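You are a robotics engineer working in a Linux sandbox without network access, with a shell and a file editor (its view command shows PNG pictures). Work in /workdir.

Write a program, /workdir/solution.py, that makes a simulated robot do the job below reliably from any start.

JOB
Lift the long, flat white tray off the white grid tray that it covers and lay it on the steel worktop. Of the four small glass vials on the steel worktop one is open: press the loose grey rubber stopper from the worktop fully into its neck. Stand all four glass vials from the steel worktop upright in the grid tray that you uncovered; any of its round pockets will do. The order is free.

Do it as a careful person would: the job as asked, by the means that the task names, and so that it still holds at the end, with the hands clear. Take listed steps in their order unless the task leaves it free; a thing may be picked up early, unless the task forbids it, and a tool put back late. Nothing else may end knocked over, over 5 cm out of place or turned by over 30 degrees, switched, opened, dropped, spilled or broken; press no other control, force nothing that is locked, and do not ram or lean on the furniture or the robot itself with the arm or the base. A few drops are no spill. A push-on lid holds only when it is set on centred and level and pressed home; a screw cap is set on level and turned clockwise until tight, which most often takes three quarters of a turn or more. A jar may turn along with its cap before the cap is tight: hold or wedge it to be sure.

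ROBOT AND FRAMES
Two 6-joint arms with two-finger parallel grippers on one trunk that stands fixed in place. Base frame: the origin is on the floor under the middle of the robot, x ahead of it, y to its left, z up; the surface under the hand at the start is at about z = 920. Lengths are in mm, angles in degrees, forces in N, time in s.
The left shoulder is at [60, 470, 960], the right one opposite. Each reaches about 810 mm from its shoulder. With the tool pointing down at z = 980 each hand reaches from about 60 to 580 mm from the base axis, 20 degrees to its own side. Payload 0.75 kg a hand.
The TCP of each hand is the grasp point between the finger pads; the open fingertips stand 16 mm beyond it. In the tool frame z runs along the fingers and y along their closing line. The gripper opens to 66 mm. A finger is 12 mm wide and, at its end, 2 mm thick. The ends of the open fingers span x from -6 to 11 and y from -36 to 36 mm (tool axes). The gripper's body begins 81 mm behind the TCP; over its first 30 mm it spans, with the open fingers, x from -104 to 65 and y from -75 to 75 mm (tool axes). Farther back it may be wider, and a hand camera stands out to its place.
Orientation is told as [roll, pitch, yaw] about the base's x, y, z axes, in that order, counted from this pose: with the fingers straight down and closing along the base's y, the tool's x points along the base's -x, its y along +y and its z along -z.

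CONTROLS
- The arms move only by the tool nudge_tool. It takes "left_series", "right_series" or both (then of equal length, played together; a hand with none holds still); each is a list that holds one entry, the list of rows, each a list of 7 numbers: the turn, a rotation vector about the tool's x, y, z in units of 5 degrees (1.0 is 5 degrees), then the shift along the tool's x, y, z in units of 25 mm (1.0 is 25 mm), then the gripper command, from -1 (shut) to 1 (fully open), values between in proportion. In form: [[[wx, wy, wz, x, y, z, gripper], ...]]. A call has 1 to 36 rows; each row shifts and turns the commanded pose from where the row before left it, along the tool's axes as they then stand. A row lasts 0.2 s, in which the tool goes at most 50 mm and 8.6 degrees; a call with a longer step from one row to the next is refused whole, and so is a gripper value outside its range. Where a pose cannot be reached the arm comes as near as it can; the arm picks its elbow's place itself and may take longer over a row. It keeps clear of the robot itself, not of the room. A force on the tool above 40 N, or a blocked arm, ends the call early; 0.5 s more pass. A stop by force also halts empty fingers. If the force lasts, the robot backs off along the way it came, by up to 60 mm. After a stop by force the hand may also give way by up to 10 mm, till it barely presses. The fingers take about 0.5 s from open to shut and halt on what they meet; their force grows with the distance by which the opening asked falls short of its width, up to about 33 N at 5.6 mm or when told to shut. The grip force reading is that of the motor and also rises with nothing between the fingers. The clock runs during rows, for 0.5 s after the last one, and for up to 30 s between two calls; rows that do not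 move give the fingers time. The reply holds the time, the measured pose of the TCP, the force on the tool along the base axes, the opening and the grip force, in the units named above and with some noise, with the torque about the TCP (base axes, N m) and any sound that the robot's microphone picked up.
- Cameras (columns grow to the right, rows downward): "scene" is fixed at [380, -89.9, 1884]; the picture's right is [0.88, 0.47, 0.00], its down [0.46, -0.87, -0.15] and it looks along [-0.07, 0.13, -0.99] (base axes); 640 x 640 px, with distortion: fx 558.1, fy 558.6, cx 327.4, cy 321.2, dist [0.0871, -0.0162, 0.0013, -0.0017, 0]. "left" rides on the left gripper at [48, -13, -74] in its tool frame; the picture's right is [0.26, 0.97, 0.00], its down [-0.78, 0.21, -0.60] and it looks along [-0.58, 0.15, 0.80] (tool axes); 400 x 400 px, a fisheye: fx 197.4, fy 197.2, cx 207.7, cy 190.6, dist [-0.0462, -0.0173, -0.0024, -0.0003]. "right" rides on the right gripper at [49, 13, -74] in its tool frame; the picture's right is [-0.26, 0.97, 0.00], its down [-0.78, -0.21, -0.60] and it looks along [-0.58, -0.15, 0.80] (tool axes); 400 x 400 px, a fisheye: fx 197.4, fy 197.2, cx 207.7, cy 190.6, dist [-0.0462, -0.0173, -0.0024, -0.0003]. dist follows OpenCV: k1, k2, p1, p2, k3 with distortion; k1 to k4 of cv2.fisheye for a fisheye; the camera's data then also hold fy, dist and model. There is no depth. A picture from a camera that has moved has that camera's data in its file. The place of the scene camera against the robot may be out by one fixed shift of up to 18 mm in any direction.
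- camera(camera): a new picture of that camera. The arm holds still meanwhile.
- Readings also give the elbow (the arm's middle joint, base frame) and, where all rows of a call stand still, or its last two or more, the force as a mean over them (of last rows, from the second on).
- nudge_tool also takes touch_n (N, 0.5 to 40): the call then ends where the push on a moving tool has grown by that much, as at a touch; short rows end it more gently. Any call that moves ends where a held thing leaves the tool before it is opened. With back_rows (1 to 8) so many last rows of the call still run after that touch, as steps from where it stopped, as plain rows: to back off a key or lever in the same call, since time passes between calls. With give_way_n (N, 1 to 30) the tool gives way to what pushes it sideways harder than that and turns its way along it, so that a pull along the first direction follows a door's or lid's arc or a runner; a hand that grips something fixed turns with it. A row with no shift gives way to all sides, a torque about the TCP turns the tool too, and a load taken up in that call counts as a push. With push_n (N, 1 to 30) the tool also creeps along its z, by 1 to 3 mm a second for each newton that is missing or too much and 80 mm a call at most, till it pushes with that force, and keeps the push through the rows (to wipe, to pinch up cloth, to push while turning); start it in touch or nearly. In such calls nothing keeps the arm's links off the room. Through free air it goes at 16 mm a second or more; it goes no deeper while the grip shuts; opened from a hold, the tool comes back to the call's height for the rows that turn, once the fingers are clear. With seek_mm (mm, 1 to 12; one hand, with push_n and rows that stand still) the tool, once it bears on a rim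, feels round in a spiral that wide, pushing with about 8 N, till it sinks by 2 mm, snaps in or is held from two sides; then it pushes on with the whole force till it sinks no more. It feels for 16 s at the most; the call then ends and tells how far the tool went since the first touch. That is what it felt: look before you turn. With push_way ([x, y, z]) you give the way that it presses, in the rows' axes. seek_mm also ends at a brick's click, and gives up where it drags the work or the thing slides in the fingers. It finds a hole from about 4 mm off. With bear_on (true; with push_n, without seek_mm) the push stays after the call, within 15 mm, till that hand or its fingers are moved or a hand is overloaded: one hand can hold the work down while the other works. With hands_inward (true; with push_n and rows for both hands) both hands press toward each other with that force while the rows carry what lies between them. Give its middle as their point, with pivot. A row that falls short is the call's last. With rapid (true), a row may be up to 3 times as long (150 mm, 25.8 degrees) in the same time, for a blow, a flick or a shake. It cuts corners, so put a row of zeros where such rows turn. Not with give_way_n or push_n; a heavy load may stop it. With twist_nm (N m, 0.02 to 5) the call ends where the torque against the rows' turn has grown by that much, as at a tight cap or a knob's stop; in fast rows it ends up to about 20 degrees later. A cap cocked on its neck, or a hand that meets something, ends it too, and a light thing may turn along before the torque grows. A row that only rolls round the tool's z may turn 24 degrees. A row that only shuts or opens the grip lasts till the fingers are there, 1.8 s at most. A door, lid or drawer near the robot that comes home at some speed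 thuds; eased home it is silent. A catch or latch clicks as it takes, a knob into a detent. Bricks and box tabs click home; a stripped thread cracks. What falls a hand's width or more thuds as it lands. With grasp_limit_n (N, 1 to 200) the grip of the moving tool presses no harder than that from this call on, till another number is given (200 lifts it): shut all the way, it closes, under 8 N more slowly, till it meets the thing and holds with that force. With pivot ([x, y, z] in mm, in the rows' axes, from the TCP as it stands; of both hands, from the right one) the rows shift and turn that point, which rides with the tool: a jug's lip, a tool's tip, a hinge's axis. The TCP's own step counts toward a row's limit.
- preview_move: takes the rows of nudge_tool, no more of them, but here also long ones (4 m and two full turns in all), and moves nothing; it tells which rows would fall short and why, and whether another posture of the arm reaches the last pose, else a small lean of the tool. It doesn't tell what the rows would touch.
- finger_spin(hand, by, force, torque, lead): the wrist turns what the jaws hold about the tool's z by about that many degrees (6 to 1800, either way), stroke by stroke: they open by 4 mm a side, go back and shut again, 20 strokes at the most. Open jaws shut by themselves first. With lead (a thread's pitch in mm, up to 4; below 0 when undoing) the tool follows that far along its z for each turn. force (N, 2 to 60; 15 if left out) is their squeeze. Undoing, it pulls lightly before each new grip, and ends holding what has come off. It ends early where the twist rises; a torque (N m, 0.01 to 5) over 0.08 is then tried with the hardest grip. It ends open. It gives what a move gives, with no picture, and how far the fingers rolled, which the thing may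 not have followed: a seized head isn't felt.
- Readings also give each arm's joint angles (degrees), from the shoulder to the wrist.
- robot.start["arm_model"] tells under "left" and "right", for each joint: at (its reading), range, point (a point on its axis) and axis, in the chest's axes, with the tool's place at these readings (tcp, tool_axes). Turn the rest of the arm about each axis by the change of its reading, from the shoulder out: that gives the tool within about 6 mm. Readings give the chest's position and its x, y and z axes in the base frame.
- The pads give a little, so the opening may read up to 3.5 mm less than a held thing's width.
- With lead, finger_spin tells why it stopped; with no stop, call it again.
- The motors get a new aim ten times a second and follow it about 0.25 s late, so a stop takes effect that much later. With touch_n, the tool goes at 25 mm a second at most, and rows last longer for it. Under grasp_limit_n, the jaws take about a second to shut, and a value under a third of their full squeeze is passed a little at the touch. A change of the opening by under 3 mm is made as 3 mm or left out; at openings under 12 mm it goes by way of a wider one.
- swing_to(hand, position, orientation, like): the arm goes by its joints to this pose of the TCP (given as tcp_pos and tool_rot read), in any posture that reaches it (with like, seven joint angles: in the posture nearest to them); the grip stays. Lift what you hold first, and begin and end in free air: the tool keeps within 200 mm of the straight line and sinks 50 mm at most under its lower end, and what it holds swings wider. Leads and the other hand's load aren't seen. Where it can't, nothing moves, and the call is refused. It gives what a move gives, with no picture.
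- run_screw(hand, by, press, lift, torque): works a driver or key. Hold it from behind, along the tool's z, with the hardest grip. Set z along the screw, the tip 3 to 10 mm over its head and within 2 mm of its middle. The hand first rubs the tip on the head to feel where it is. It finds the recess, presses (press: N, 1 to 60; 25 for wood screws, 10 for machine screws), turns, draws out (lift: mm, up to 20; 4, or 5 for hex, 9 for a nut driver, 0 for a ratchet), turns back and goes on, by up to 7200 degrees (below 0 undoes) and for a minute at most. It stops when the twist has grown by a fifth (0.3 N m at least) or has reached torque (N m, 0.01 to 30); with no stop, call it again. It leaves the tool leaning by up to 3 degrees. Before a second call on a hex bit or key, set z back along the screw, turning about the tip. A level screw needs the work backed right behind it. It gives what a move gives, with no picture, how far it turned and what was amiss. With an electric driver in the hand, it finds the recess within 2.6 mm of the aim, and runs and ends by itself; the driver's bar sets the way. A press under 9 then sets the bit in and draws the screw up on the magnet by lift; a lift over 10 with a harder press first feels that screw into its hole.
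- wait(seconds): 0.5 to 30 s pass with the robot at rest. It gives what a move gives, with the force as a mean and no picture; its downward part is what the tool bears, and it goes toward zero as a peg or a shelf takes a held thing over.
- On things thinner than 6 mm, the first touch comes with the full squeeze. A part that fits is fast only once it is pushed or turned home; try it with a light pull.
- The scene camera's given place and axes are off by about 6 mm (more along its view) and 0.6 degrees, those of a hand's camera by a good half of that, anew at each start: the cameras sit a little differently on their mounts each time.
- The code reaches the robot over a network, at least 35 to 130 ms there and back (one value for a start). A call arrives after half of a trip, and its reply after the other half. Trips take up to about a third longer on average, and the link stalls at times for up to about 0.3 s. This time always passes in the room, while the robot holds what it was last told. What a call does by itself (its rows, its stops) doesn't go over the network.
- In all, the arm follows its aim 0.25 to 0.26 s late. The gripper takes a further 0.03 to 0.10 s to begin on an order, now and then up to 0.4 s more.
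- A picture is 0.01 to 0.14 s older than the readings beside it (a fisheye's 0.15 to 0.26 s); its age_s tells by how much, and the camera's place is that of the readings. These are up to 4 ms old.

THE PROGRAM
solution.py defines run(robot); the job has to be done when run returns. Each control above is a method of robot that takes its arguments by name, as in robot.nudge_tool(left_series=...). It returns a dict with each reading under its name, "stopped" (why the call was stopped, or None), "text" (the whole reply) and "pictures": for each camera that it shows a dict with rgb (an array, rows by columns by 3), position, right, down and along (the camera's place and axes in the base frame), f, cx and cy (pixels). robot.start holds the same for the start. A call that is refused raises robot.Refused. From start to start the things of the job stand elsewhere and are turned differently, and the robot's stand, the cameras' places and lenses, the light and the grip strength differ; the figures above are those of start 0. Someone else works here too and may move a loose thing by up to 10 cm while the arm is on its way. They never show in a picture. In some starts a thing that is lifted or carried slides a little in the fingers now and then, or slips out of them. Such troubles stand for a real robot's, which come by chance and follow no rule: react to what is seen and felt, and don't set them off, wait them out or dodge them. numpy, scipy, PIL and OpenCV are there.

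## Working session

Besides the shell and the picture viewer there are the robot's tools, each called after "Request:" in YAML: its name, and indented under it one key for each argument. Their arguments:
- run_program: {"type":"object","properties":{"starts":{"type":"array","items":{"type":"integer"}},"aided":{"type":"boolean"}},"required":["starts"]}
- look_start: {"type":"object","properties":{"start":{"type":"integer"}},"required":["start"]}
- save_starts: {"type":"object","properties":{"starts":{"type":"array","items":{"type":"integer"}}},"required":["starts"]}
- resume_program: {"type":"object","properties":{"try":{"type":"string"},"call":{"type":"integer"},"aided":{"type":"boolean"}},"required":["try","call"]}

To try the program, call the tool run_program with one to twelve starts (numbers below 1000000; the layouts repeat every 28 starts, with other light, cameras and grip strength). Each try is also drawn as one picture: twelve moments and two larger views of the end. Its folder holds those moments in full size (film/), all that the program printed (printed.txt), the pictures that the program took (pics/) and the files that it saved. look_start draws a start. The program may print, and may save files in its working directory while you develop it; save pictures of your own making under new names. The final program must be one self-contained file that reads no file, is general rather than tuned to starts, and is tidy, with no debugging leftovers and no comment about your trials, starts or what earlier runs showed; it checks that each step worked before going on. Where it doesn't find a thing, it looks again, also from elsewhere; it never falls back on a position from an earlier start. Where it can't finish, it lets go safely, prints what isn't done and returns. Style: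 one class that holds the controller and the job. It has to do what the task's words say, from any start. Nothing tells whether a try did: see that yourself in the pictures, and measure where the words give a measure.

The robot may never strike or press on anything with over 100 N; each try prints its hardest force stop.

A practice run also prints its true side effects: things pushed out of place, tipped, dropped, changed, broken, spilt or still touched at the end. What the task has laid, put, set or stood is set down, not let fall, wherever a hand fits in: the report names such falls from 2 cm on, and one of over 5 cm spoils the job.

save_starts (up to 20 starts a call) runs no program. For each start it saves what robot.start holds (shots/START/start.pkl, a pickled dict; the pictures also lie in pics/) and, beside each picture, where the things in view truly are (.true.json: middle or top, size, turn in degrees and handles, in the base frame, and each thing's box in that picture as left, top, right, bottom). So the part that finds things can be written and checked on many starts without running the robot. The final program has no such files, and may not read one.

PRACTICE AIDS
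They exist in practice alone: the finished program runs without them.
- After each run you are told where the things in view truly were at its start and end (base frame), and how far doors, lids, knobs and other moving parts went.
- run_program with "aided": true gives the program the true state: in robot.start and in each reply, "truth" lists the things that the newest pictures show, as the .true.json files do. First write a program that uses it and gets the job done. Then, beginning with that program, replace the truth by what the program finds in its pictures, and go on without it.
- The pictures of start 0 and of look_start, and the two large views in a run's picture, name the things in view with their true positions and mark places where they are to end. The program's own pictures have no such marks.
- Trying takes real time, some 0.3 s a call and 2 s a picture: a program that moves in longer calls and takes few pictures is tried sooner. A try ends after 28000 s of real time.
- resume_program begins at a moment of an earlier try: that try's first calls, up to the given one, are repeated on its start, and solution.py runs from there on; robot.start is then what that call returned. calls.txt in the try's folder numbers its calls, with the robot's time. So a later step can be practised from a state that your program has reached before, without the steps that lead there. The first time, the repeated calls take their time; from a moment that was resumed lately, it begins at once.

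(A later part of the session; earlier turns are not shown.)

View /workdir/v/a.png

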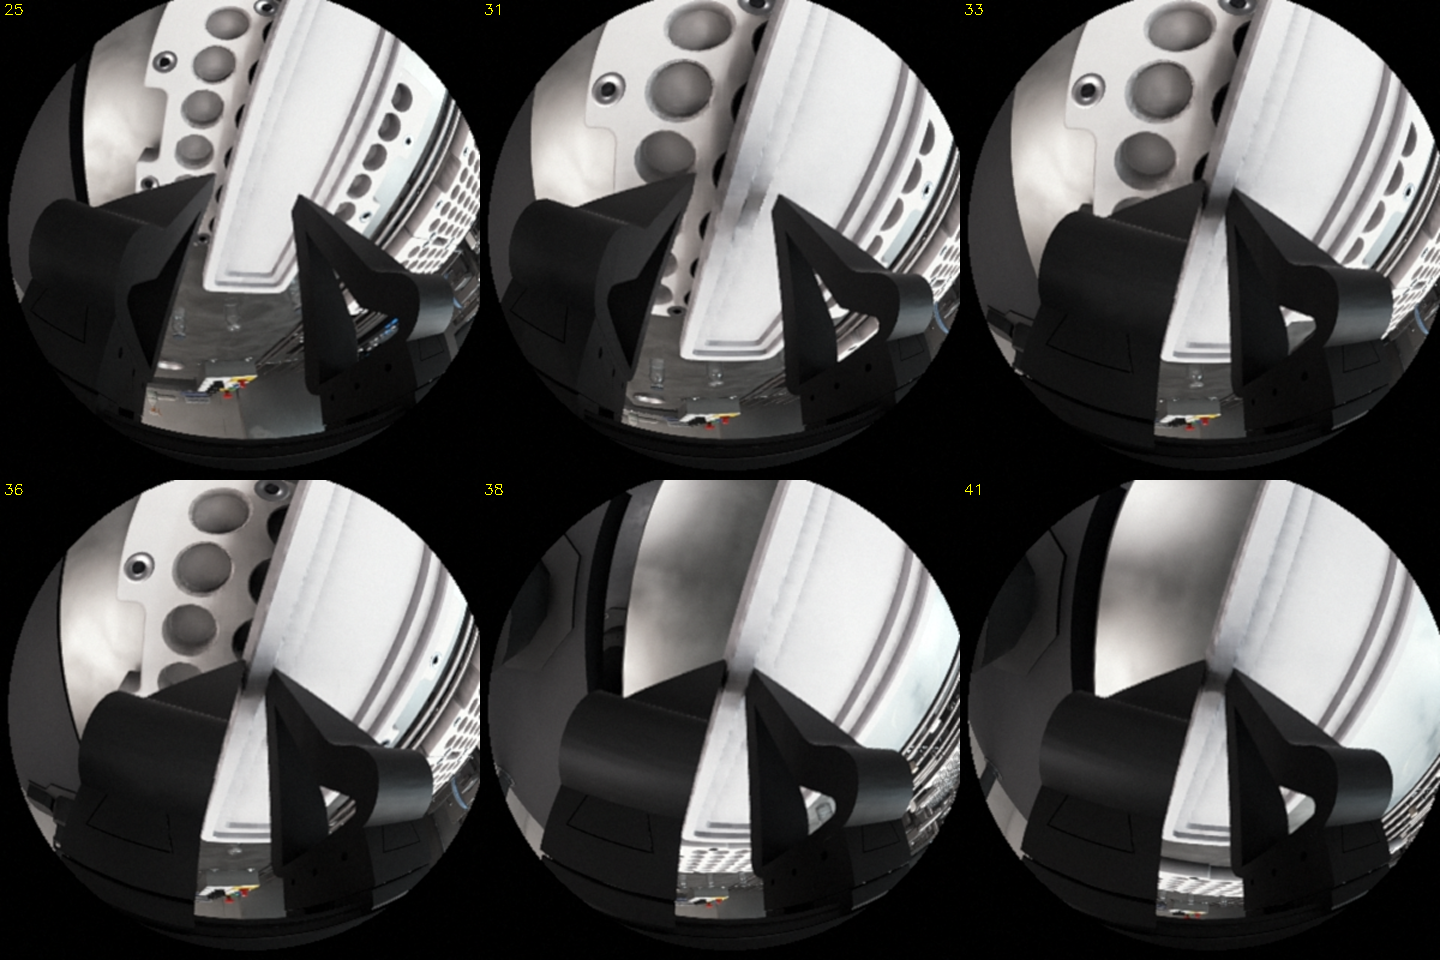

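```bash
cd /workdir; ls; cat src/00_head.py src/10_motion.py
```

```text
__pycache__
dev
pics
runs
shots
solution.py
src
start0
v
"""Uncover the grid tray, stopper the open vial and stand all four vials in the grid.

Lengths are in mm and poses are 4x4 matrices in the base frame. The arms' readings are off by
some degrees, so each arm is first calibrated on the grid tray's pockets and each hand camera on
its own fingers. Things are found from above, then measured from close by just before use.
"""
from types import SimpleNamespace

import cv2
import numpy as np
from scipy import ndimage, optimize
from scipy.spatial.transform import Rotation

HANDS = ("left", "right")
UP = np.array([0.0, 0.0, 1.0])
JOINTS = [0, 1, 3, 4, 5, 6]
WAIST, SHOULDER, ELBOW, FOREARM, WRIST, ROLL = range(6)
# How far a joint's aim lies from the joint while it turns backward and forward (degrees).
SLACK = [[-0.22, -2.5, -0.4, -0.25, -0.38, -0.3], [0.22, -0.4, 0.5, 0.25, 0.38, 0.3]]
SHAKE = [0.6, 0, 0, 0, 1.2, 0]
ARM_LENGTH = 594.0
WRIST_CENTRE = np.array([0.0, 0.0, -200.0])
FULL_OPENING = 66.0
# Cross-sections of a finger in the tool frame: z, x from and to, y from and to beyond the opening.
FINGER = np.array([[16.7, -1.1, 8.5, 0, 2.8], [-6, -9.3, 13, 2.2, 12.1], [-22, -15, 15, 3.8, 22],
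                   [-36, -20, 17, 5.2, 32], [-50, -25, 19, 6.6, 44], [-66, -31, 22, 8.2, 48]])
FINGERTIPS = np.array([3.6, 0.0, 16.7])
FINGER_TAPER = 0.1
FAINT_EDGE = 4.0

WORKTOP = 920.0
WORK_AREA = (200.0, 700.0), (-620.0, 720.0)
TRAVEL_HEIGHT = WORKTOP + 100
GRID_TOP = WORKTOP + 28
GRID_HALF = np.array([116.0, 110.0])
TRAY_HALF, TRAY_HEIGHT, TRAY_RIM = np.array([47.0, 161.0]), 18.0, 9.5
POCKETS = np.array([[36.4 * row, 32.5 * (column - 2.5), 0] for row in range(-2, 3) for column in range(6)])
POCKET_RADIUS, POCKET_DEPTH = 14.4, 16.0
KINDS = OPEN, CLOSED, STOPPER = "open vial", "stoppered vial", "stopper"
VIAL_RADIUS, VIAL_HEIGHT = 12.5, 48.0
STOPPER_RADIUS, STOPPER_HEIGHT, FLANGE = 9.5, 10.0, 3.0
HEIGHT = {OPEN: VIAL_HEIGHT, CLOSED: VIAL_HEIGHT + FLANGE, STOPPER: STOPPER_HEIGHT}
# How high above its foot the fingertips take a thing, and how far they are open around it.
TRAY_GRIP, VIAL_GRIP, STOPPER_GRIP = 13.0, 27.0, 5.5
TRAY_OPENING, VIAL_OPENING, STOPPER_OPENING = 36.0, 40.0, 34.0
# Views of the grid for calibration: swing and least lean (degrees), and distance.
VIEWPOINTS = [(0, 20, 135), (-30, 20, 110), (25, 15, 125), (-15, 10, 100), (10, 35, 120)]

Setback = RuntimeError


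class VialJob:
    """The controller of both arms, the eyes, and the steps of the job."""

    def __init__(self, robot):
        self.robot = robot
        self.reading = robot.start
        self.arms = {hand: self.describe_arm(hand) for hand in HANDS}
        self.scene_correction = np.eye(4)
        self.grid = self.tray = None
        self.things = []

    @property
    def worktop(self):
        return self.grid[2, 3] - (GRID_TOP - WORKTOP)

    # ---------------------------------------------------------------- geometry

    @staticmethod
    def turn(vector):
        return cv2.Rodrigues(np.asarray(vector, float))[0]

    @staticmethod
    def turn_vector(matrix):
        return Rotation.from_matrix(matrix).as_rotvec()

    @staticmethod
    def pose(position, axes):
        u, _, vt = np.linalg.svd(np.asarray(axes, float))
        result = np.eye(4)
        result[:3, :3], result[:3, 3] = u @ vt, position
        return result

    @staticmethod
    def apply(pose, points):
        return np.asarray(points, float) @ pose[:3, :3].T + pose[:3, 3]

    @staticmethod
    def shifted(pose, by):
        result = pose.copy()
        result[:3, 3] += by
        return result

    def tool_pose(self, point, heading, lean, local=(0, 0, 0)):
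        """The pose that leans the fingers towards `heading` and puts their `local` at `point`."""
        axes = Rotation.from_euler("yz", [-lean, heading], degrees=True).as_matrix() * [-1, 1, -1]
        return self.pose(np.asarray(point, float) - axes @ local, axes)

    def between(self, start, goal, share):
        turn = self.turn_vector(goal[:3, :3] @ start[:3, :3].T)
        position = start[:3, 3] + share * (goal[:3, 3] - start[:3, 3])
        return self.pose(position, self.turn(share * turn) @ start[:3, :3])

    def gap(self, start, goal):
        """The distance (mm) and the angle (degrees) between two poses."""
        angle = np.linalg.norm(self.turn_vector(goal[:3, :3] @ start[:3, :3].T))
        return np.linalg.norm(goal[:3, 3] - start[:3, 3]), np.degrees(angle)

    # ---------------------------------------------------------------- kinematics

    def describe_arm(self, hand):
        model = self.reading["arm_model"][hand]
        chest = np.array(self.reading["chest position"])
        axes = np.array(model["axis"])[JOINTS]
        tool = self.pose(chest + model["tcp"], np.transpose(model["tool_axes"]))
        camera = np.linalg.inv(tool) @ self.camera_pose(self.reading["pictures"][hand])
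        return SimpleNamespace(
            hand=hand, rest=np.radians(model["at"])[JOINTS], limits=np.radians(model["range"])[JOINTS],
            points=chest + np.array(model["point"])[JOINTS], tool=tool,
            axes=axes / np.linalg.norm(axes, axis=1, keepdims=True), camera=camera, mount=camera,
            mount_by_fingers=camera, offsets=np.zeros(6), slack=np.radians(SLACK), aim=None, opening=FULL_OPENING,
            sightings=[])

    def camera_pose(self, picture):
        return self.pose(picture["position"],
                         np.transpose([picture["right"], picture["down"], picture["along"]]))

    def forward(self, arm, angles):
        """The tool's pose and the Jacobian at these joint angles."""
        chain = np.eye(4)
        points, axes = np.zeros((6, 3)), np.zeros((6, 3))
        for j in range(6):
            points[j], axes[j] = self.apply(chain, arm.points[j]), chain[:3, :3] @ arm.axes[j]
            link = np.eye(4)
            link[:3, :3] = self.turn(arm.axes[j] * (angles[j] - arm.rest[j]))
            link[:3, 3] = arm.points[j] - link[:3, :3] @ arm.points[j]
            chain = chain @ link
        tool = chain @ arm.tool
        return tool, np.vstack([np.cross(axes, tool[:3, 3] - points).T, axes.T])

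    def inverse(self, arm, goal, angles):
        """The joint angles near `angles` that give this pose, or None."""
        angles = np.array(angles)
        for _ in range(40):
            tool, jacobian = self.forward(arm, angles)
            error = np.r_[goal[:3, 3] - tool[:3, 3], self.turn_vector(goal[:3, :3] @ tool[:3, :3].T)]
            if np.abs(error[:3]).max() < 0.01 and np.abs(error[3:]).max() < 1e-4:
                return angles
            step = np.linalg.lstsq(jacobian, error, rcond=None)[0]
            angles += step * min(1.0, 0.25 / np.abs(step).max())
        return None

    def read_angles(self, arm, tool=None):
        """The joint angles as read, made finer with the tool's read pose."""
        coarse = np.radians(self.reading[f"{arm.hand}_joint angles"])[JOINTS]
        if tool is None:
            axes = Rotation.from_euler("xyz", self.reading[f"{arm.hand}_tool_rot"], degrees=True)
            tool = self.pose(self.reading[f"{arm.hand}_tcp_pos"], axes.as_matrix() * [-1, 1, -1])
        fine = self.inverse(arm, tool, coarse)
        return coarse if fine is None else fine

    def angles(self, arm):
        """The true joint angles."""
        return self.read_angles(arm) + arm.offsets

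    def where(self, arm):
        """The tool's true pose."""
        return self.forward(arm, self.angles(arm))[0]

    def tool_point(self, arm, angles, local):
        """Where the tool's point `local` is at these angles, and how each joint moves it."""
        tool, jacobian = self.forward(arm, angles)
        point = self.apply(tool, local)
        return point, jacobian[:3] + np.cross(jacobian[3:].T, point - tool[:3, 3]).T

    def at_height(self, arm, angles, local, height):
        """These angles with the shoulder turned until the tool's point `local` is at `height`."""
        angles = angles.copy()
        for _ in range(3):
            point, jacobian = self.tool_point(arm, angles, local)
            angles[SHOULDER] += (height - point[2]) / jacobian[2, SHOULDER]
        return angles

    @staticmethod
    def bearing(arm, point):
        """The direction from the shoulder to a point, in degrees."""
        return np.degrees(np.arctan2(*(point - arm.points[SHOULDER])[1::-1]))

    def solve(self, arm, goal):
        """True joint angles for this pose that are well inside the arm's ranges, or None."""
        if np.linalg.norm(self.apply(goal, WRIST_CENTRE) - arm.points[SHOULDER]) > ARM_LENGTH:
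            return None
        angles = np.radians([0.0, 25, 55, 0, 85, 0])
        swing = self.bearing(arm, goal[:3, 3]) - self.bearing(arm, arm.tool[:3, 3])
        angles[WAIST] = arm.rest[WAIST] + np.radians(swing) * arm.axes[WAIST, 2]
        angles = self.inverse(arm, goal, angles)
        if angles is None:
            return None
        read, room = angles - arm.offsets, np.radians([5, 5, 28, 80, 125, 60])
        inside = (read > arm.limits[:, 0] + room).all() and (read < arm.limits[:, 1] - np.radians(5)).all()
        return angles if inside else None

    # ---------------------------------------------------------------- motion

    def send(self, arm, aims, grips=None):
        """Command a row for each of these joint aims; False if the arm was stopped."""
        rows, last = [], self.forward(arm, arm.aim)[0]
        for aim, opening in zip(aims, grips or [arm.opening] * len(aims)):
            goal = self.forward(arm, aim)[0]
            distance, angle = self.gap(last, goal)
            parts, start = int(max(distance / 48, angle / 8.2)) + 1, last
            for part in range(1, parts + 1):
                stop = self.between(start, goal, part / parts)
                step = np.linalg.inv(last) @ stop
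                rows.append([*np.degrees(self.turn_vector(step[:3, :3])) / 5, *step[:3, 3] / 25,
                             2 * opening / FULL_OPENING - 1])
                last = stop
            arm.aim, arm.opening = aim.copy(), opening
        for first in range(0, len(rows), 36):
            series = {f"{arm.hand}_series": [np.array(rows[first:first + 36]).tolist()]}
            self.reading = self.robot.nudge_tool(**series)
            if self.reading["stopped"] or "out of reach" in self.reading["text"]:
                self.relax(arm)
                return False
        return True

    def relax(self, arm):
        """Put the aim amid each joint's slack, where the arm stands still and presses on nothing."""
        arm.aim = self.read_angles(arm) + arm.slack.mean(axis=0)
        goal = self.forward(arm, arm.aim)[0]
        angles = Rotation.from_matrix(goal[:3, :3] * [-1, 1, -1]).as_euler("xyz", degrees=True)
        self.reading = self.robot.swing_to(hand=arm.hand, position=goal[:3, 3].tolist(),
                                           orientation=angles.tolist())

    def grip(self, arm, *openings):
        """Order these openings one after the other; gives the width that the fingers reach."""
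        openings = [*openings, openings[-1], openings[-1]]
        self.send(arm, [arm.aim] * len(openings), openings)
        return self.width(arm)

    def width(self, arm):
        return self.reading[f"{arm.hand}_gripper_width"]

    def follow(self, arm, path):
        """Lead the joints along `path`, taking up their slack, and leave them relaxed at its end."""
        path = np.vstack([self.angles(arm), path]) - arm.offsets
        middle = arm.slack.mean(axis=0)
        leads, run, lead = [], np.zeros(6), middle
        for step in np.diff(path, axis=0):
            moving = np.abs(step) > np.radians(0.004)
            lead = np.where(moving, np.where(step > 0, arm.slack[1], arm.slack[0]), lead)
            run = np.where(step * run < 0, step, run + step)
            leads.append(lead)
        aims = [path[0] + (leads[0] + 2 * middle) / 3, path[0] + (5 * leads[0] + middle) / 6]
        aims += list(path[1:] + leads)
        aims += [aims[-1], path[-1] + (lead + middle) / 2, path[-1] + middle]
        if not self.send(arm, aims):
            raise Setback("the arm was stopped on its way")
        missed = np.clip(path[-1] - self.read_angles(arm), -0.01, 0.01) * (np.abs(run) > np.radians(2))
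        arm.slack += 0.2 * missed

    def shares(self, start, goal, speed):
        """How far along a smooth move between two poses each row is, at `speed` mm a row."""
        distance, angle = self.gap(start, goal)
        count = int(1.5 * max(distance / speed, angle / 7)) + 3
        return (1 - np.cos(np.pi * np.arange(1, count + 1) / count)) / 2

    def carry(self, arm, goal, speed=22.0):
        """Move the tool in a straight line to this pose."""
        path = [self.angles(arm)]
        start = self.forward(arm, path[0])[0]
        for share in self.shares(start, goal, speed):
            path.append(self.inverse(arm, self.between(start, goal, share), path[-1]))
            if path[-1] is None:
                raise Setback("a straight move leaves the arm's reach")
        self.follow(arm, path[1:])

    def travel(self, arm, goal):
        """Go to these joint angles: up first, then across above everything, and down last."""
        def lifted(angles):
            height = self.tool_point(arm, angles, FINGERTIPS)[0][2]
            return self.at_height(arm, angles, FINGERTIPS, max(height, TRAVEL_HEIGHT))

        start, path = self.angles(arm), []
        corners = [start, lifted(start), lifted(goal), goal]
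        for leg, (first, last) in enumerate(zip(corners, corners[1:])):
            if np.abs(last - first).max() > 1e-3:
                shares = self.shares(self.forward(arm, first)[0], self.forward(arm, last)[0], 36 if leg == 1 else 20)
                steps = [first + share * (last - first) for share in shares]
                path += [lifted(step) for step in steps] if leg == 1 else steps
        if path:
            self.follow(arm, path)

    def park(self):
        """Draw both hands back, clear of the worktop and of the view from above."""
        for arm in self.arms.values():
            spot = np.array([130.0, np.sign(arm.points[SHOULDER, 1]) * 230, WORKTOP + 200])
            if np.linalg.norm(self.where(arm)[:3, 3] - spot) > 30:
                self.travel(arm, self.solve(arm, self.tool_pose(spot, self.bearing(arm, spot), 0)))

    def line_up(self, arm, local, target, tolerance=0.5):
        """Shift the hand until lowering it would bring the tool's point `local` onto `target`.

        The waist and the wrist do the shifting, with a dying shake that frees them from friction.
        Each try ends a little off at random, so later tries correct less and ask for less.
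        """
        joints, tries = [WAIST, WRIST], np.zeros(6)
        base = self.read_angles(arm) + arm.slack.mean(axis=0)
        for attempt in range(12):
            landing, jacobian = self.tool_point(arm, self.at_height(arm, self.angles(arm), local, target[2]), local)
            miss, allowed = (target - landing)[:2], tolerance + 0.08 * attempt
            if np.linalg.norm(miss) < allowed:
                return
            change = np.zeros(6)
            change[joints] = np.linalg.solve(jacobian[:2, joints], miss)
            needed = np.abs(change) * np.linalg.norm(jacobian[:2], axis=0) > 0.7 * allowed
            if not needed.any():
                return
            tries += needed
            base = base + needed * change * np.where(tries > 1, 0.5, 1.0)
            aim, shake = np.where(needed, base, arm.aim), np.radians(SHAKE) * needed
            self.send(arm, [aim + shake * (1 - row / 8) * (-1) ** row for row in range(9)])
        raise Setback("the hand could not be lined up")

    def go_to_height(self, arm, local, height, tolerance=0.6):
        """Raise or lower the tool's point `local` by the shoulder alone, which hardly shifts it.

        Gives by how much it stays above `height`; it gives up where something holds it back.
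        """
        def remaining():
            point, jacobian = self.tool_point(arm, self.angles(arm), local)
            return point[2] - height, -jacobian[2, SHOULDER]

        above, lever = remaining()
        way = 1 if above > 0 else -1
        lead = arm.slack[int(way > 0), SHOULDER]
        goal = arm.aim.copy()
        goal[SHOULDER] = self.read_angles(arm)[SHOULDER] + lead + (above - way * min(4.0, abs(above))) / lever
        for _ in range(5):
            if way * above < tolerance:
                break
            count = int(abs(goal - arm.aim)[SHOULDER] * lever / 6) + 2
            shares = np.sin(np.pi / 2 * np.arange(1, count + 1) / count)
            if not self.send(arm, [arm.aim + share * (goal - arm.aim) for share in shares]):
                break
            above, lever = remaining()
            if way * (goal[SHOULDER] - self.read_angles(arm)[SHOULDER] - lead) > np.radians(1.2 if way > 0 else 4):
                break
            goal[SHOULDER] += above / lever
        return remaining()[0]
```

```bash
cd /workdir; cat src/20_eyes.py src/30_things.py
```

```text
    # ---------------------------------------------------------------- pictures

    def look(self, arm=None):
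        """A new picture from this arm's camera, or from above, with the camera's true pose."""
        name = arm.hand if arm else "scene"
        picture = self.robot.camera(camera=name)["pictures"][name]
        gray = picture["rgb"].astype(np.float32).mean(axis=2)
        view = SimpleNamespace(picture=picture, arm=arm, pose=self.camera_pose(picture),
                               gray=cv2.GaussianBlur(gray, (0, 0), 0.6), clear=np.ones_like(gray))
        if arm:
            view.angles = self.read_angles(arm, view.pose @ np.linalg.inv(arm.camera))
            view.opening = self.reading[f"{name}_gripper_width"]
            view.tool = self.forward(arm, view.angles + arm.offsets)[0]
            view.pose = view.tool @ arm.mount
            view.clear = self.clear_part(view)
        else:
            view.pose = self.scene_correction @ view.pose
        slope = cv2.Sobel(view.gray, -1, 1, 0, scale=0.125) + 1j * cv2.Sobel(view.gray, -1, 0, 1, scale=0.125)
        grain = slope ** 2 / (np.abs(slope) ** 2 + FAINT_EDGE ** 2) * view.clear
        view.grain = np.dstack([grain.real, grain.imag]).astype(np.float32)
        return view

    def project(self, view, points, pose=None):
        """The pixels of these points as complex numbers, column + 1j * row."""
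        pose = view.pose if pose is None else pose
        local = (points - pose[:3, 3]) @ pose[:3, :3]
        across, depth = local[..., 0] + 1j * local[..., 1], local[..., 2]
        lens = view.picture
        k = lens["dist"]
        if lens["model"] == "fisheye":
            radius = np.abs(across) + 1e-9
            angle = np.minimum(np.arctan2(radius, depth), 1.5)
            flat = across / radius * angle * np.polyval([*k[3::-1], 1], angle ** 2)
        else:
            flat = across / depth
            square, skew = np.abs(flat) ** 2, k[3] + 1j * k[2]
            flat = flat * np.polyval([k[4], k[1], k[0], 1], square) + 2 * skew * square + np.conj(skew) * flat ** 2
        return lens["f"] * flat.real + lens["cx"] + 1j * (lens["fy"] * flat.imag + lens["cy"])

    @staticmethod
    def sample(image, pixels):
        """The image's values at these pixels, 0 outside it."""
        count = pixels.size
        table = np.resize(pixels.astype(np.complex64), (count // 1024 + 1, 1024))
        values = cv2.remap(image, table.view(np.float32).reshape(-1, 1024, 2), None, cv2.INTER_LINEAR)
        return values.reshape(table.size, -1)[:count].reshape(pixels.shape + image.shape[2:])

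    def clear_part(self, view):
        """1 where a hand's picture shows the room, 0 on the fingers and outside the lens."""
        clear = np.zeros_like(view.gray)
        cv2.circle(clear, (round(view.picture["cx"]), round(view.picture["cy"])), 192, 1, -1)
        for side in (-1, 1):
            for near, far in zip(FINGER[:-1], FINGER[1:]):
                corners = self.finger_corners(np.array([near, far]), view.opening, side)
                pixels = self.project(view, corners.reshape(-1, 3), view.arm.mount)
                hull = cv2.convexHull(np.round(np.c_[pixels.real, pixels.imag]).astype(np.int32))
                cv2.fillConvexPoly(clear, hull, 0)
        return cv2.erode(clear, np.ones((3, 3)))

    @staticmethod
    def finger_corners(sections, opening, side):
        """The corners, in the tool frame, of these cross-sections of one finger."""
        corners = np.stack([sections[:, [x, y, 0]] for x in (1, 2) for y in (3, 4)], axis=1)
        return (corners + [0, opening / 2, 0]) * [1, side, 1]

    # ---------------------------------------------------------------- outlines

    @staticmethod
    def arc(radius, height, count, first=0, last=360):
        """Short strokes (count x 2 ends x 3) along a level circle, counter-clockwise."""
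        angles = np.radians(first + (last - first) * (np.arange(count) + 0.5) / count)[:, None] + [-0.02, 0.02]
        return np.stack([radius * np.cos(angles), radius * np.sin(angles), np.full_like(angles, height)], axis=-1)

    @staticmethod
    def line(start, end, count):
        """Short strokes (count x 2 ends x 3) along a straight line."""
        shares = ((np.arange(count) + 0.5) / count)[:, None, None] + np.array([[-0.005], [0.005]])
        return np.asarray(start, float) + shares * np.subtract(end, start)

    def likeness(self, view, strokes):
        """How well edges in the picture run along each of these strokes, from -1 to 1."""
        ends = self.project(view, strokes)
        way = ends[..., 1] - ends[..., 0]
        way = (way / (np.abs(way) + 1e-9)) ** 2
        grain = self.sample(view.grain, ends.mean(axis=-1))
        return -grain[..., 0] * way.real - grain[..., 1] * way.imag

    def snap(self, view, ends, reach, mask):
        """The edge next to each projected stroke that is brighter on the stroke's right."""
        way = ends[:, 1] - ends[:, 0]
        middles, normals = ends.mean(axis=1), 1j * way / np.abs(way)
        steps = np.arange(-reach - 1, reach + 1.01, 0.25)
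        pixels = middles[:, None] + steps * normals[:, None]
        profile = self.sample(view.gray, pixels)
        rise = profile[:, 4:] - profile[:, :-4]
        best = rise[:, 2:-2].argmax(axis=1) + 2
        before, peak, after = (rise[np.arange(len(rise)), best + step] for step in (-2, 0, 2))
        offset = steps[best + 2] + np.clip(0.25 * (before - after) / (before - 2 * peak + after - 1e-6), -0.5, 0.5)
        found = (peak > 6) & (peak >= before) & (peak >= after) & (self.sample(mask, pixels).min(axis=1) > 0.5)
        return middles + offset * normals, normals, found

    def fit_edges(self, view, ends_at, spread, reaches, mask=None):
        """Fit the numbers, expected within `spread` of 0, from which `ends_at` projects an outline.

        Gives the numbers and which strokes then lie on an edge.
        """
        spread = np.r_[spread, 0.4]
        scaled = np.zeros(len(spread))
        for reach in reaches:
            edges, normals, found = self.snap(view, ends_at((scaled * spread)[:-1]), reach,
                                              view.clear if mask is None else mask)

            def misses(trial):
                *numbers, blur = trial * spread
                return ((ends_at(np.array(numbers)).mean(axis=1) - edges) / normals).real + blur

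            for _ in range(3):
                miss = misses(scaled)
                slopes = np.stack([misses(scaled + step) - miss for step in 1e-3 * np.eye(len(spread))], axis=1) * 1e3
                weights = found / (1 + (miss / (reach / 3)) ** 2) / 0.3
                scaled -= np.linalg.solve(slopes.T * weights @ slopes + np.eye(len(spread)),
                                          slopes.T @ (weights * miss) + scaled)
        return (scaled * spread)[:-1], found & (np.abs(misses(scaled)) < 0.7)

    def nudged(self, pose, change, about):
        """`pose` turned about a point by change[3:] (radians) and shifted by change[:3]."""
        turn = self.turn(change[3:])
        return self.pose(about + turn @ (pose[:3, 3] - about) + change[:3], turn @ pose[:3, :3])

    # ---------------------------------------------------------------- the grid and calibration

    def spot_grid(self, view, near, span, tilts, yaws):
        """Search the picture for the pattern of pockets; gives the grid's pose as it appears."""
        pitch, best = 2.5, (0.0, None)
        xs, ys = (np.arange(-half - 125, half + 125, pitch) for half in span)
        plane = np.stack(np.meshgrid(xs, ys, [0.0], indexing="ij"), axis=-1)[:, :, 0]
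        within = (np.abs(plane[..., :2]) <= span).all(axis=-1)
        reachable = self.apply(near, plane)[..., 0] < WORK_AREA[0][1]
        radii = np.hypot(*np.mgrid[-8:9, -8:9]) * pitch
        for tilt in [(0, 0, 0, a, b, 0) for a in np.radians(tilts) for b in np.radians(tilts)]:
            frame = self.nudged(near, np.array(tilt), near[:3, 3])
            pixels = self.project(view, self.apply(frame, plane))
            top = np.log(self.sample(view.gray, pixels) + 10)
            around = cv2.erode(cv2.dilate(top, np.ones((3, 3))), np.uint8(np.abs(radii - 16.3) < 1.3))
            pocket = np.clip(around - cv2.dilate(top, np.uint8(radii < 7)), 0, 0.1) * 10
            pocket *= reachable & (self.sample(view.clear, pixels) > 0.5)
            for yaw in np.radians(yaws):
                pattern = np.zeros((101, 101), np.float32)
                cells = np.round(POCKETS @ self.turn(yaw * UP).T / pitch).astype(int) + 50
                pattern[cells[:, 0], cells[:, 1]] = 1
                score = cv2.filter2D(cv2.GaussianBlur(pocket, (0, 0), 1), -1, pattern) * within
                cell = np.unravel_index(score.argmax(), score.shape)
                if score[cell] > best[0]:
                    best = score[cell], frame @ self.pose(plane[cell], self.turn(yaw * UP))
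        return best[1]

    def fit_grid(self, view, guess, reaches=(6, 4, 3, 2, 1.5)):
        """The grid's pose as it appears in this picture, from the rims of its pockets, or None."""
        if guess is None:
            return None
        rims = (POCKETS[:, None, None] + self.arc(POCKET_RADIUS, 0, 20)).reshape(-1, 2, 3)
        change, on_edge = self.fit_edges(
            view, lambda c: self.project(view, self.apply(self.nudged(guess, c, guess[:3, 3]), rims)),
            [5, 5, 5] + [0.05 if view.arm else 0.01] * 3, reaches)
        view.pockets = on_edge.reshape(len(POCKETS), -1).mean(axis=1)
        return self.nudged(guess, change, guess[:3, 3]) if (view.pockets > 0.5).sum() >= 7 else None

    def finger_edges(self, opening):
        """Strokes along the fingers' outlines as a hand camera sees them, bright side right."""
        corners = np.array([[-18, 4.6, -30], [-2.8, 0.5, 12], [0.3, 0.07, 16.7], [5.6, 0.07, 16.7],
                            [8.9, 3.7, 14], [13, 12.1, -6]]) + [0, opening / 2, 0]
        strokes = np.vstack([self.line(*corners[i:i + 2], count) for i, count in ((0, 15), (2, 4), (4, 11))])
        return np.vstack([strokes[:, ::-1], strokes * [1, -1, 1]])

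    def calibrate_mount(self, arm, views):
        """Find where the camera sits on the hand, from its fingers at several openings."""
        strokes = [self.finger_edges(view.opening) for view in views]
        shifts = np.stack(np.meshgrid(*[np.arange(-14, 14.1, 1.0)] * 3), axis=-1).reshape(-1, 3)
        score = -0.002 * (shifts ** 2).sum(axis=1)
        for view, edges in zip(views, strokes):
            ends = self.project(view, edges[::2] - shifts[:, None, None], arm.camera)
            side = 2j * np.exp(1j * np.angle(ends[..., 1] - ends[..., 0]))
            bright, dark = (self.sample(view.gray, ends[..., 0] + sign * side) for sign in (1, -1))
            score += np.clip((bright - dark) / 60, -0.5, 1).sum(axis=1)
        start = self.shifted(arm.camera, shifts[score.argmax()])
        changes = []
        for view, edges in zip(views, strokes):
            change, on_edge = self.fit_edges(
                view, lambda c: self.project(view, edges, self.nudged(start, c, FINGERTIPS)),
                [2, 2, 2, 0.003, 0.003, 0.003], (3, 2, 1.5), mask=np.ones_like(view.gray))
            if min(on_edge[:30].sum(), on_edge[30:].sum()) >= 15:
                changes.append(change)
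        if changes:
            arm.mount = arm.mount_by_fingers = self.nudged(start, np.median(changes, axis=0), FINGERTIPS)
        return bool(changes)

    def calibrate(self):
        """Fit the grid's pose, the joints' offsets and the cameras' mounts to all sightings."""
        arms = list(self.arms.values())
        spread = np.r_[np.radians([0.8, 0.5, 0.5, 3, 3, 3]), 0.3, 0.3, 0.3, np.radians([0.35] * 3)]

        def misses(numbers):
            self.grid = self.pose([*numbers[:2], GRID_TOP + numbers[2]], self.turn(numbers[3] * UP))
            result = [[numbers[2] / 1.5], numbers[4:]]
            for arm, errors in zip(arms, numbers[4:].reshape(2, 12) * spread):
                arm.offsets, arm.mount = errors[:6], self.nudged(arm.mount_by_fingers, errors[6:], FINGERTIPS)
                for angles, camera in arm.sightings:
                    tool = self.forward(arm, angles + arm.offsets)[0]
                    error = np.linalg.inv(tool) @ self.grid @ camera @ np.linalg.inv(arm.mount)
                    result += [(self.apply(error, [0, 0, 80]) - [0, 0, 80]) / 0.5,
                               self.turn_vector(error[:3, :3]) / np.radians(0.25)]
            return np.concatenate(result)

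        guess = np.r_[self.grid[:2, 3], 0, self.turn_vector(self.grid[:3, :3])[2], np.zeros(24)]
        best = optimize.least_squares(misses, guess, loss="soft_l1", f_scale=2, ftol=1e-4,
                                      x_scale=[1, 1, 1, 0.003] + [1] * 24)
        return misses(best.x)[25:]

    # ---------------------------------------------------------------- vials and the stopper

    def shape(self, kind):
        """The outline of a round thing whose foot is the origin and whose x points at the camera."""
        if kind == STOPPER:
            return self.flange(STOPPER_HEIGHT)
        radius = VIAL_RADIUS
        parts = [self.arc(radius - 0.3, 0.8, 10, -90, 90), self.arc(radius, 34, 2, 90, 130),
                 self.arc(radius, 34, 2, 230, 270), self.line([0, radius, 33], [0, radius, 2], 5),
                 self.line([0, -radius, 2], [0, -radius, 33], 5)]
        if kind == OPEN:
            return np.vstack(parts + [self.arc(10, VIAL_HEIGHT - 1, 14), self.arc(6.3, VIAL_HEIGHT, 10)])
        return np.vstack(parts + [self.flange(VIAL_HEIGHT + FLANGE)])

    def flange(self, top):
        return np.vstack([self.arc(STOPPER_RADIUS, top - FLANGE + 0.5, 12, -90, 90),
                          self.arc(STOPPER_RADIUS, top - 0.3, 12, 90, 270)])

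    @staticmethod
    def facing(view, strokes, feet, axes=UP):
        """These strokes set on each foot and axis, and turned towards the camera."""
        across = np.cross(axes, view.pose[:3, 3] - feet)
        across /= np.linalg.norm(across, axis=-1, keepdims=True)
        frames = np.stack(np.broadcast_arrays(np.cross(across, axes), across, axes), axis=-2)
        points = strokes.reshape(-1, 3) @ frames + feet[..., None, :]
        return points.reshape(points.shape[:-2] + strokes.shape)

    def rate(self, view, kind, feet, axes=UP):
        """How well a thing of this kind on each foot agrees with the picture."""
        return self.likeness(view, self.facing(view, self.shape(kind), feet, axes)).mean(axis=-1)

    @staticmethod
    def lattice(centre, span, pitch):
        """Level points at this pitch within `span` (x and y) of the centre."""
        xs, ys = (np.arange(-(half // pitch), half // pitch + 1) * pitch for half in np.broadcast_to(span, 2))
        return centre + np.stack(np.meshgrid(xs, ys, [0.0], indexing="ij"), axis=-1)[:, :, 0]

    def outside(self, pose, half, points):
        """How far these points lie outside a rectangle, seen from above."""
        return (np.abs(self.apply(np.linalg.inv(pose), points)[..., :2]) - half).max(axis=-1)

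    def measure(self, view, kind, foot, span):
        """The best foot for this kind of thing within `span` of `foot`, and how well it fits."""
        for reach, pitch in ((span, 0.6), (0.75, 0.15)):
            feet = self.lattice(foot, reach, pitch).reshape(-1, 3)
            scores = self.rate(view, kind, feet)
            foot = feet[scores.argmax()]
        return foot, scores.max()

    def find_things(self, view, centre, span):
        """The vials and loose stoppers that stand on the worktop within `span` of the centre."""
        feet = self.lattice(np.r_[centre[:2], self.worktop], span, 1.2 if view.arm else 1.5)
        free = (self.outside(self.grid, GRID_HALF, feet) > 6) & (feet[..., 0] < WORK_AREA[0][1])
        if self.tray is not None:
            free &= self.outside(self.tray, TRAY_HALF, feet) > 6
        feet, found = feet[free], []
        batches = np.array_split(feet, len(feet) // 2000 + 1)
        scores = {kind: np.concatenate([self.rate(view, kind, batch) for batch in batches]) for kind in KINDS}
        for kinds in ((OPEN, CLOSED), (STOPPER,)):
            while len(feet):
                kind = max(kinds, key=lambda name: scores[name].max())
                foot, score = feet[scores[kind].argmax()], scores[kind].max()
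                if score < 0.5:
                    break
                found.append(SimpleNamespace(kind=kind, foot=foot, score=score, pocket=None))
                for other in KINDS:
                    scores[other][np.linalg.norm(feet - foot, axis=1) < 21] = 0
        return found

    # ---------------------------------------------------------------- the white tray

    def tray_outline(self):
        strokes = []
        for inset, z in ((0, TRAY_HEIGHT), (TRAY_RIM, TRAY_HEIGHT), (20, 11)):
            x, y = TRAY_HALF - inset
            for sign in (-1, 1):
                strokes += [self.line([sign * x, 10 - y, z], [sign * x, y - 10, z], 10),
                            self.line([8 - x, sign * y, z], [x - 8, sign * y, z], 5)]
        return np.vstack(strokes)

    def find_tray(self, view, near, span, turns):
        """The best pose of the tray's foot within `span` and `turns` degrees of `near`, and its fit."""
        outline = self.tray_outline()
        for reach, pitch, turn, step in ((span, 2.5, turns, 1.5), (2.5, 0.8, 1.0, 0.5)):
            feet, best = self.lattice(near[:3, 3], reach, pitch).reshape(-1, 3), (-1.0, near)
            for yaw in np.radians(np.arange(-turn, turn + 0.01, step)):
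                axes = self.turn(yaw * UP) @ near[:3, :3]
                scores = self.likeness(view, feet[:, None, None] + outline @ axes.T).mean(axis=-1)
                if scores.max() > best[0]:
                    best = scores.max(), self.pose(feet[scores.argmax()], axes)
            near = best[1]
        return near, best[0]
```

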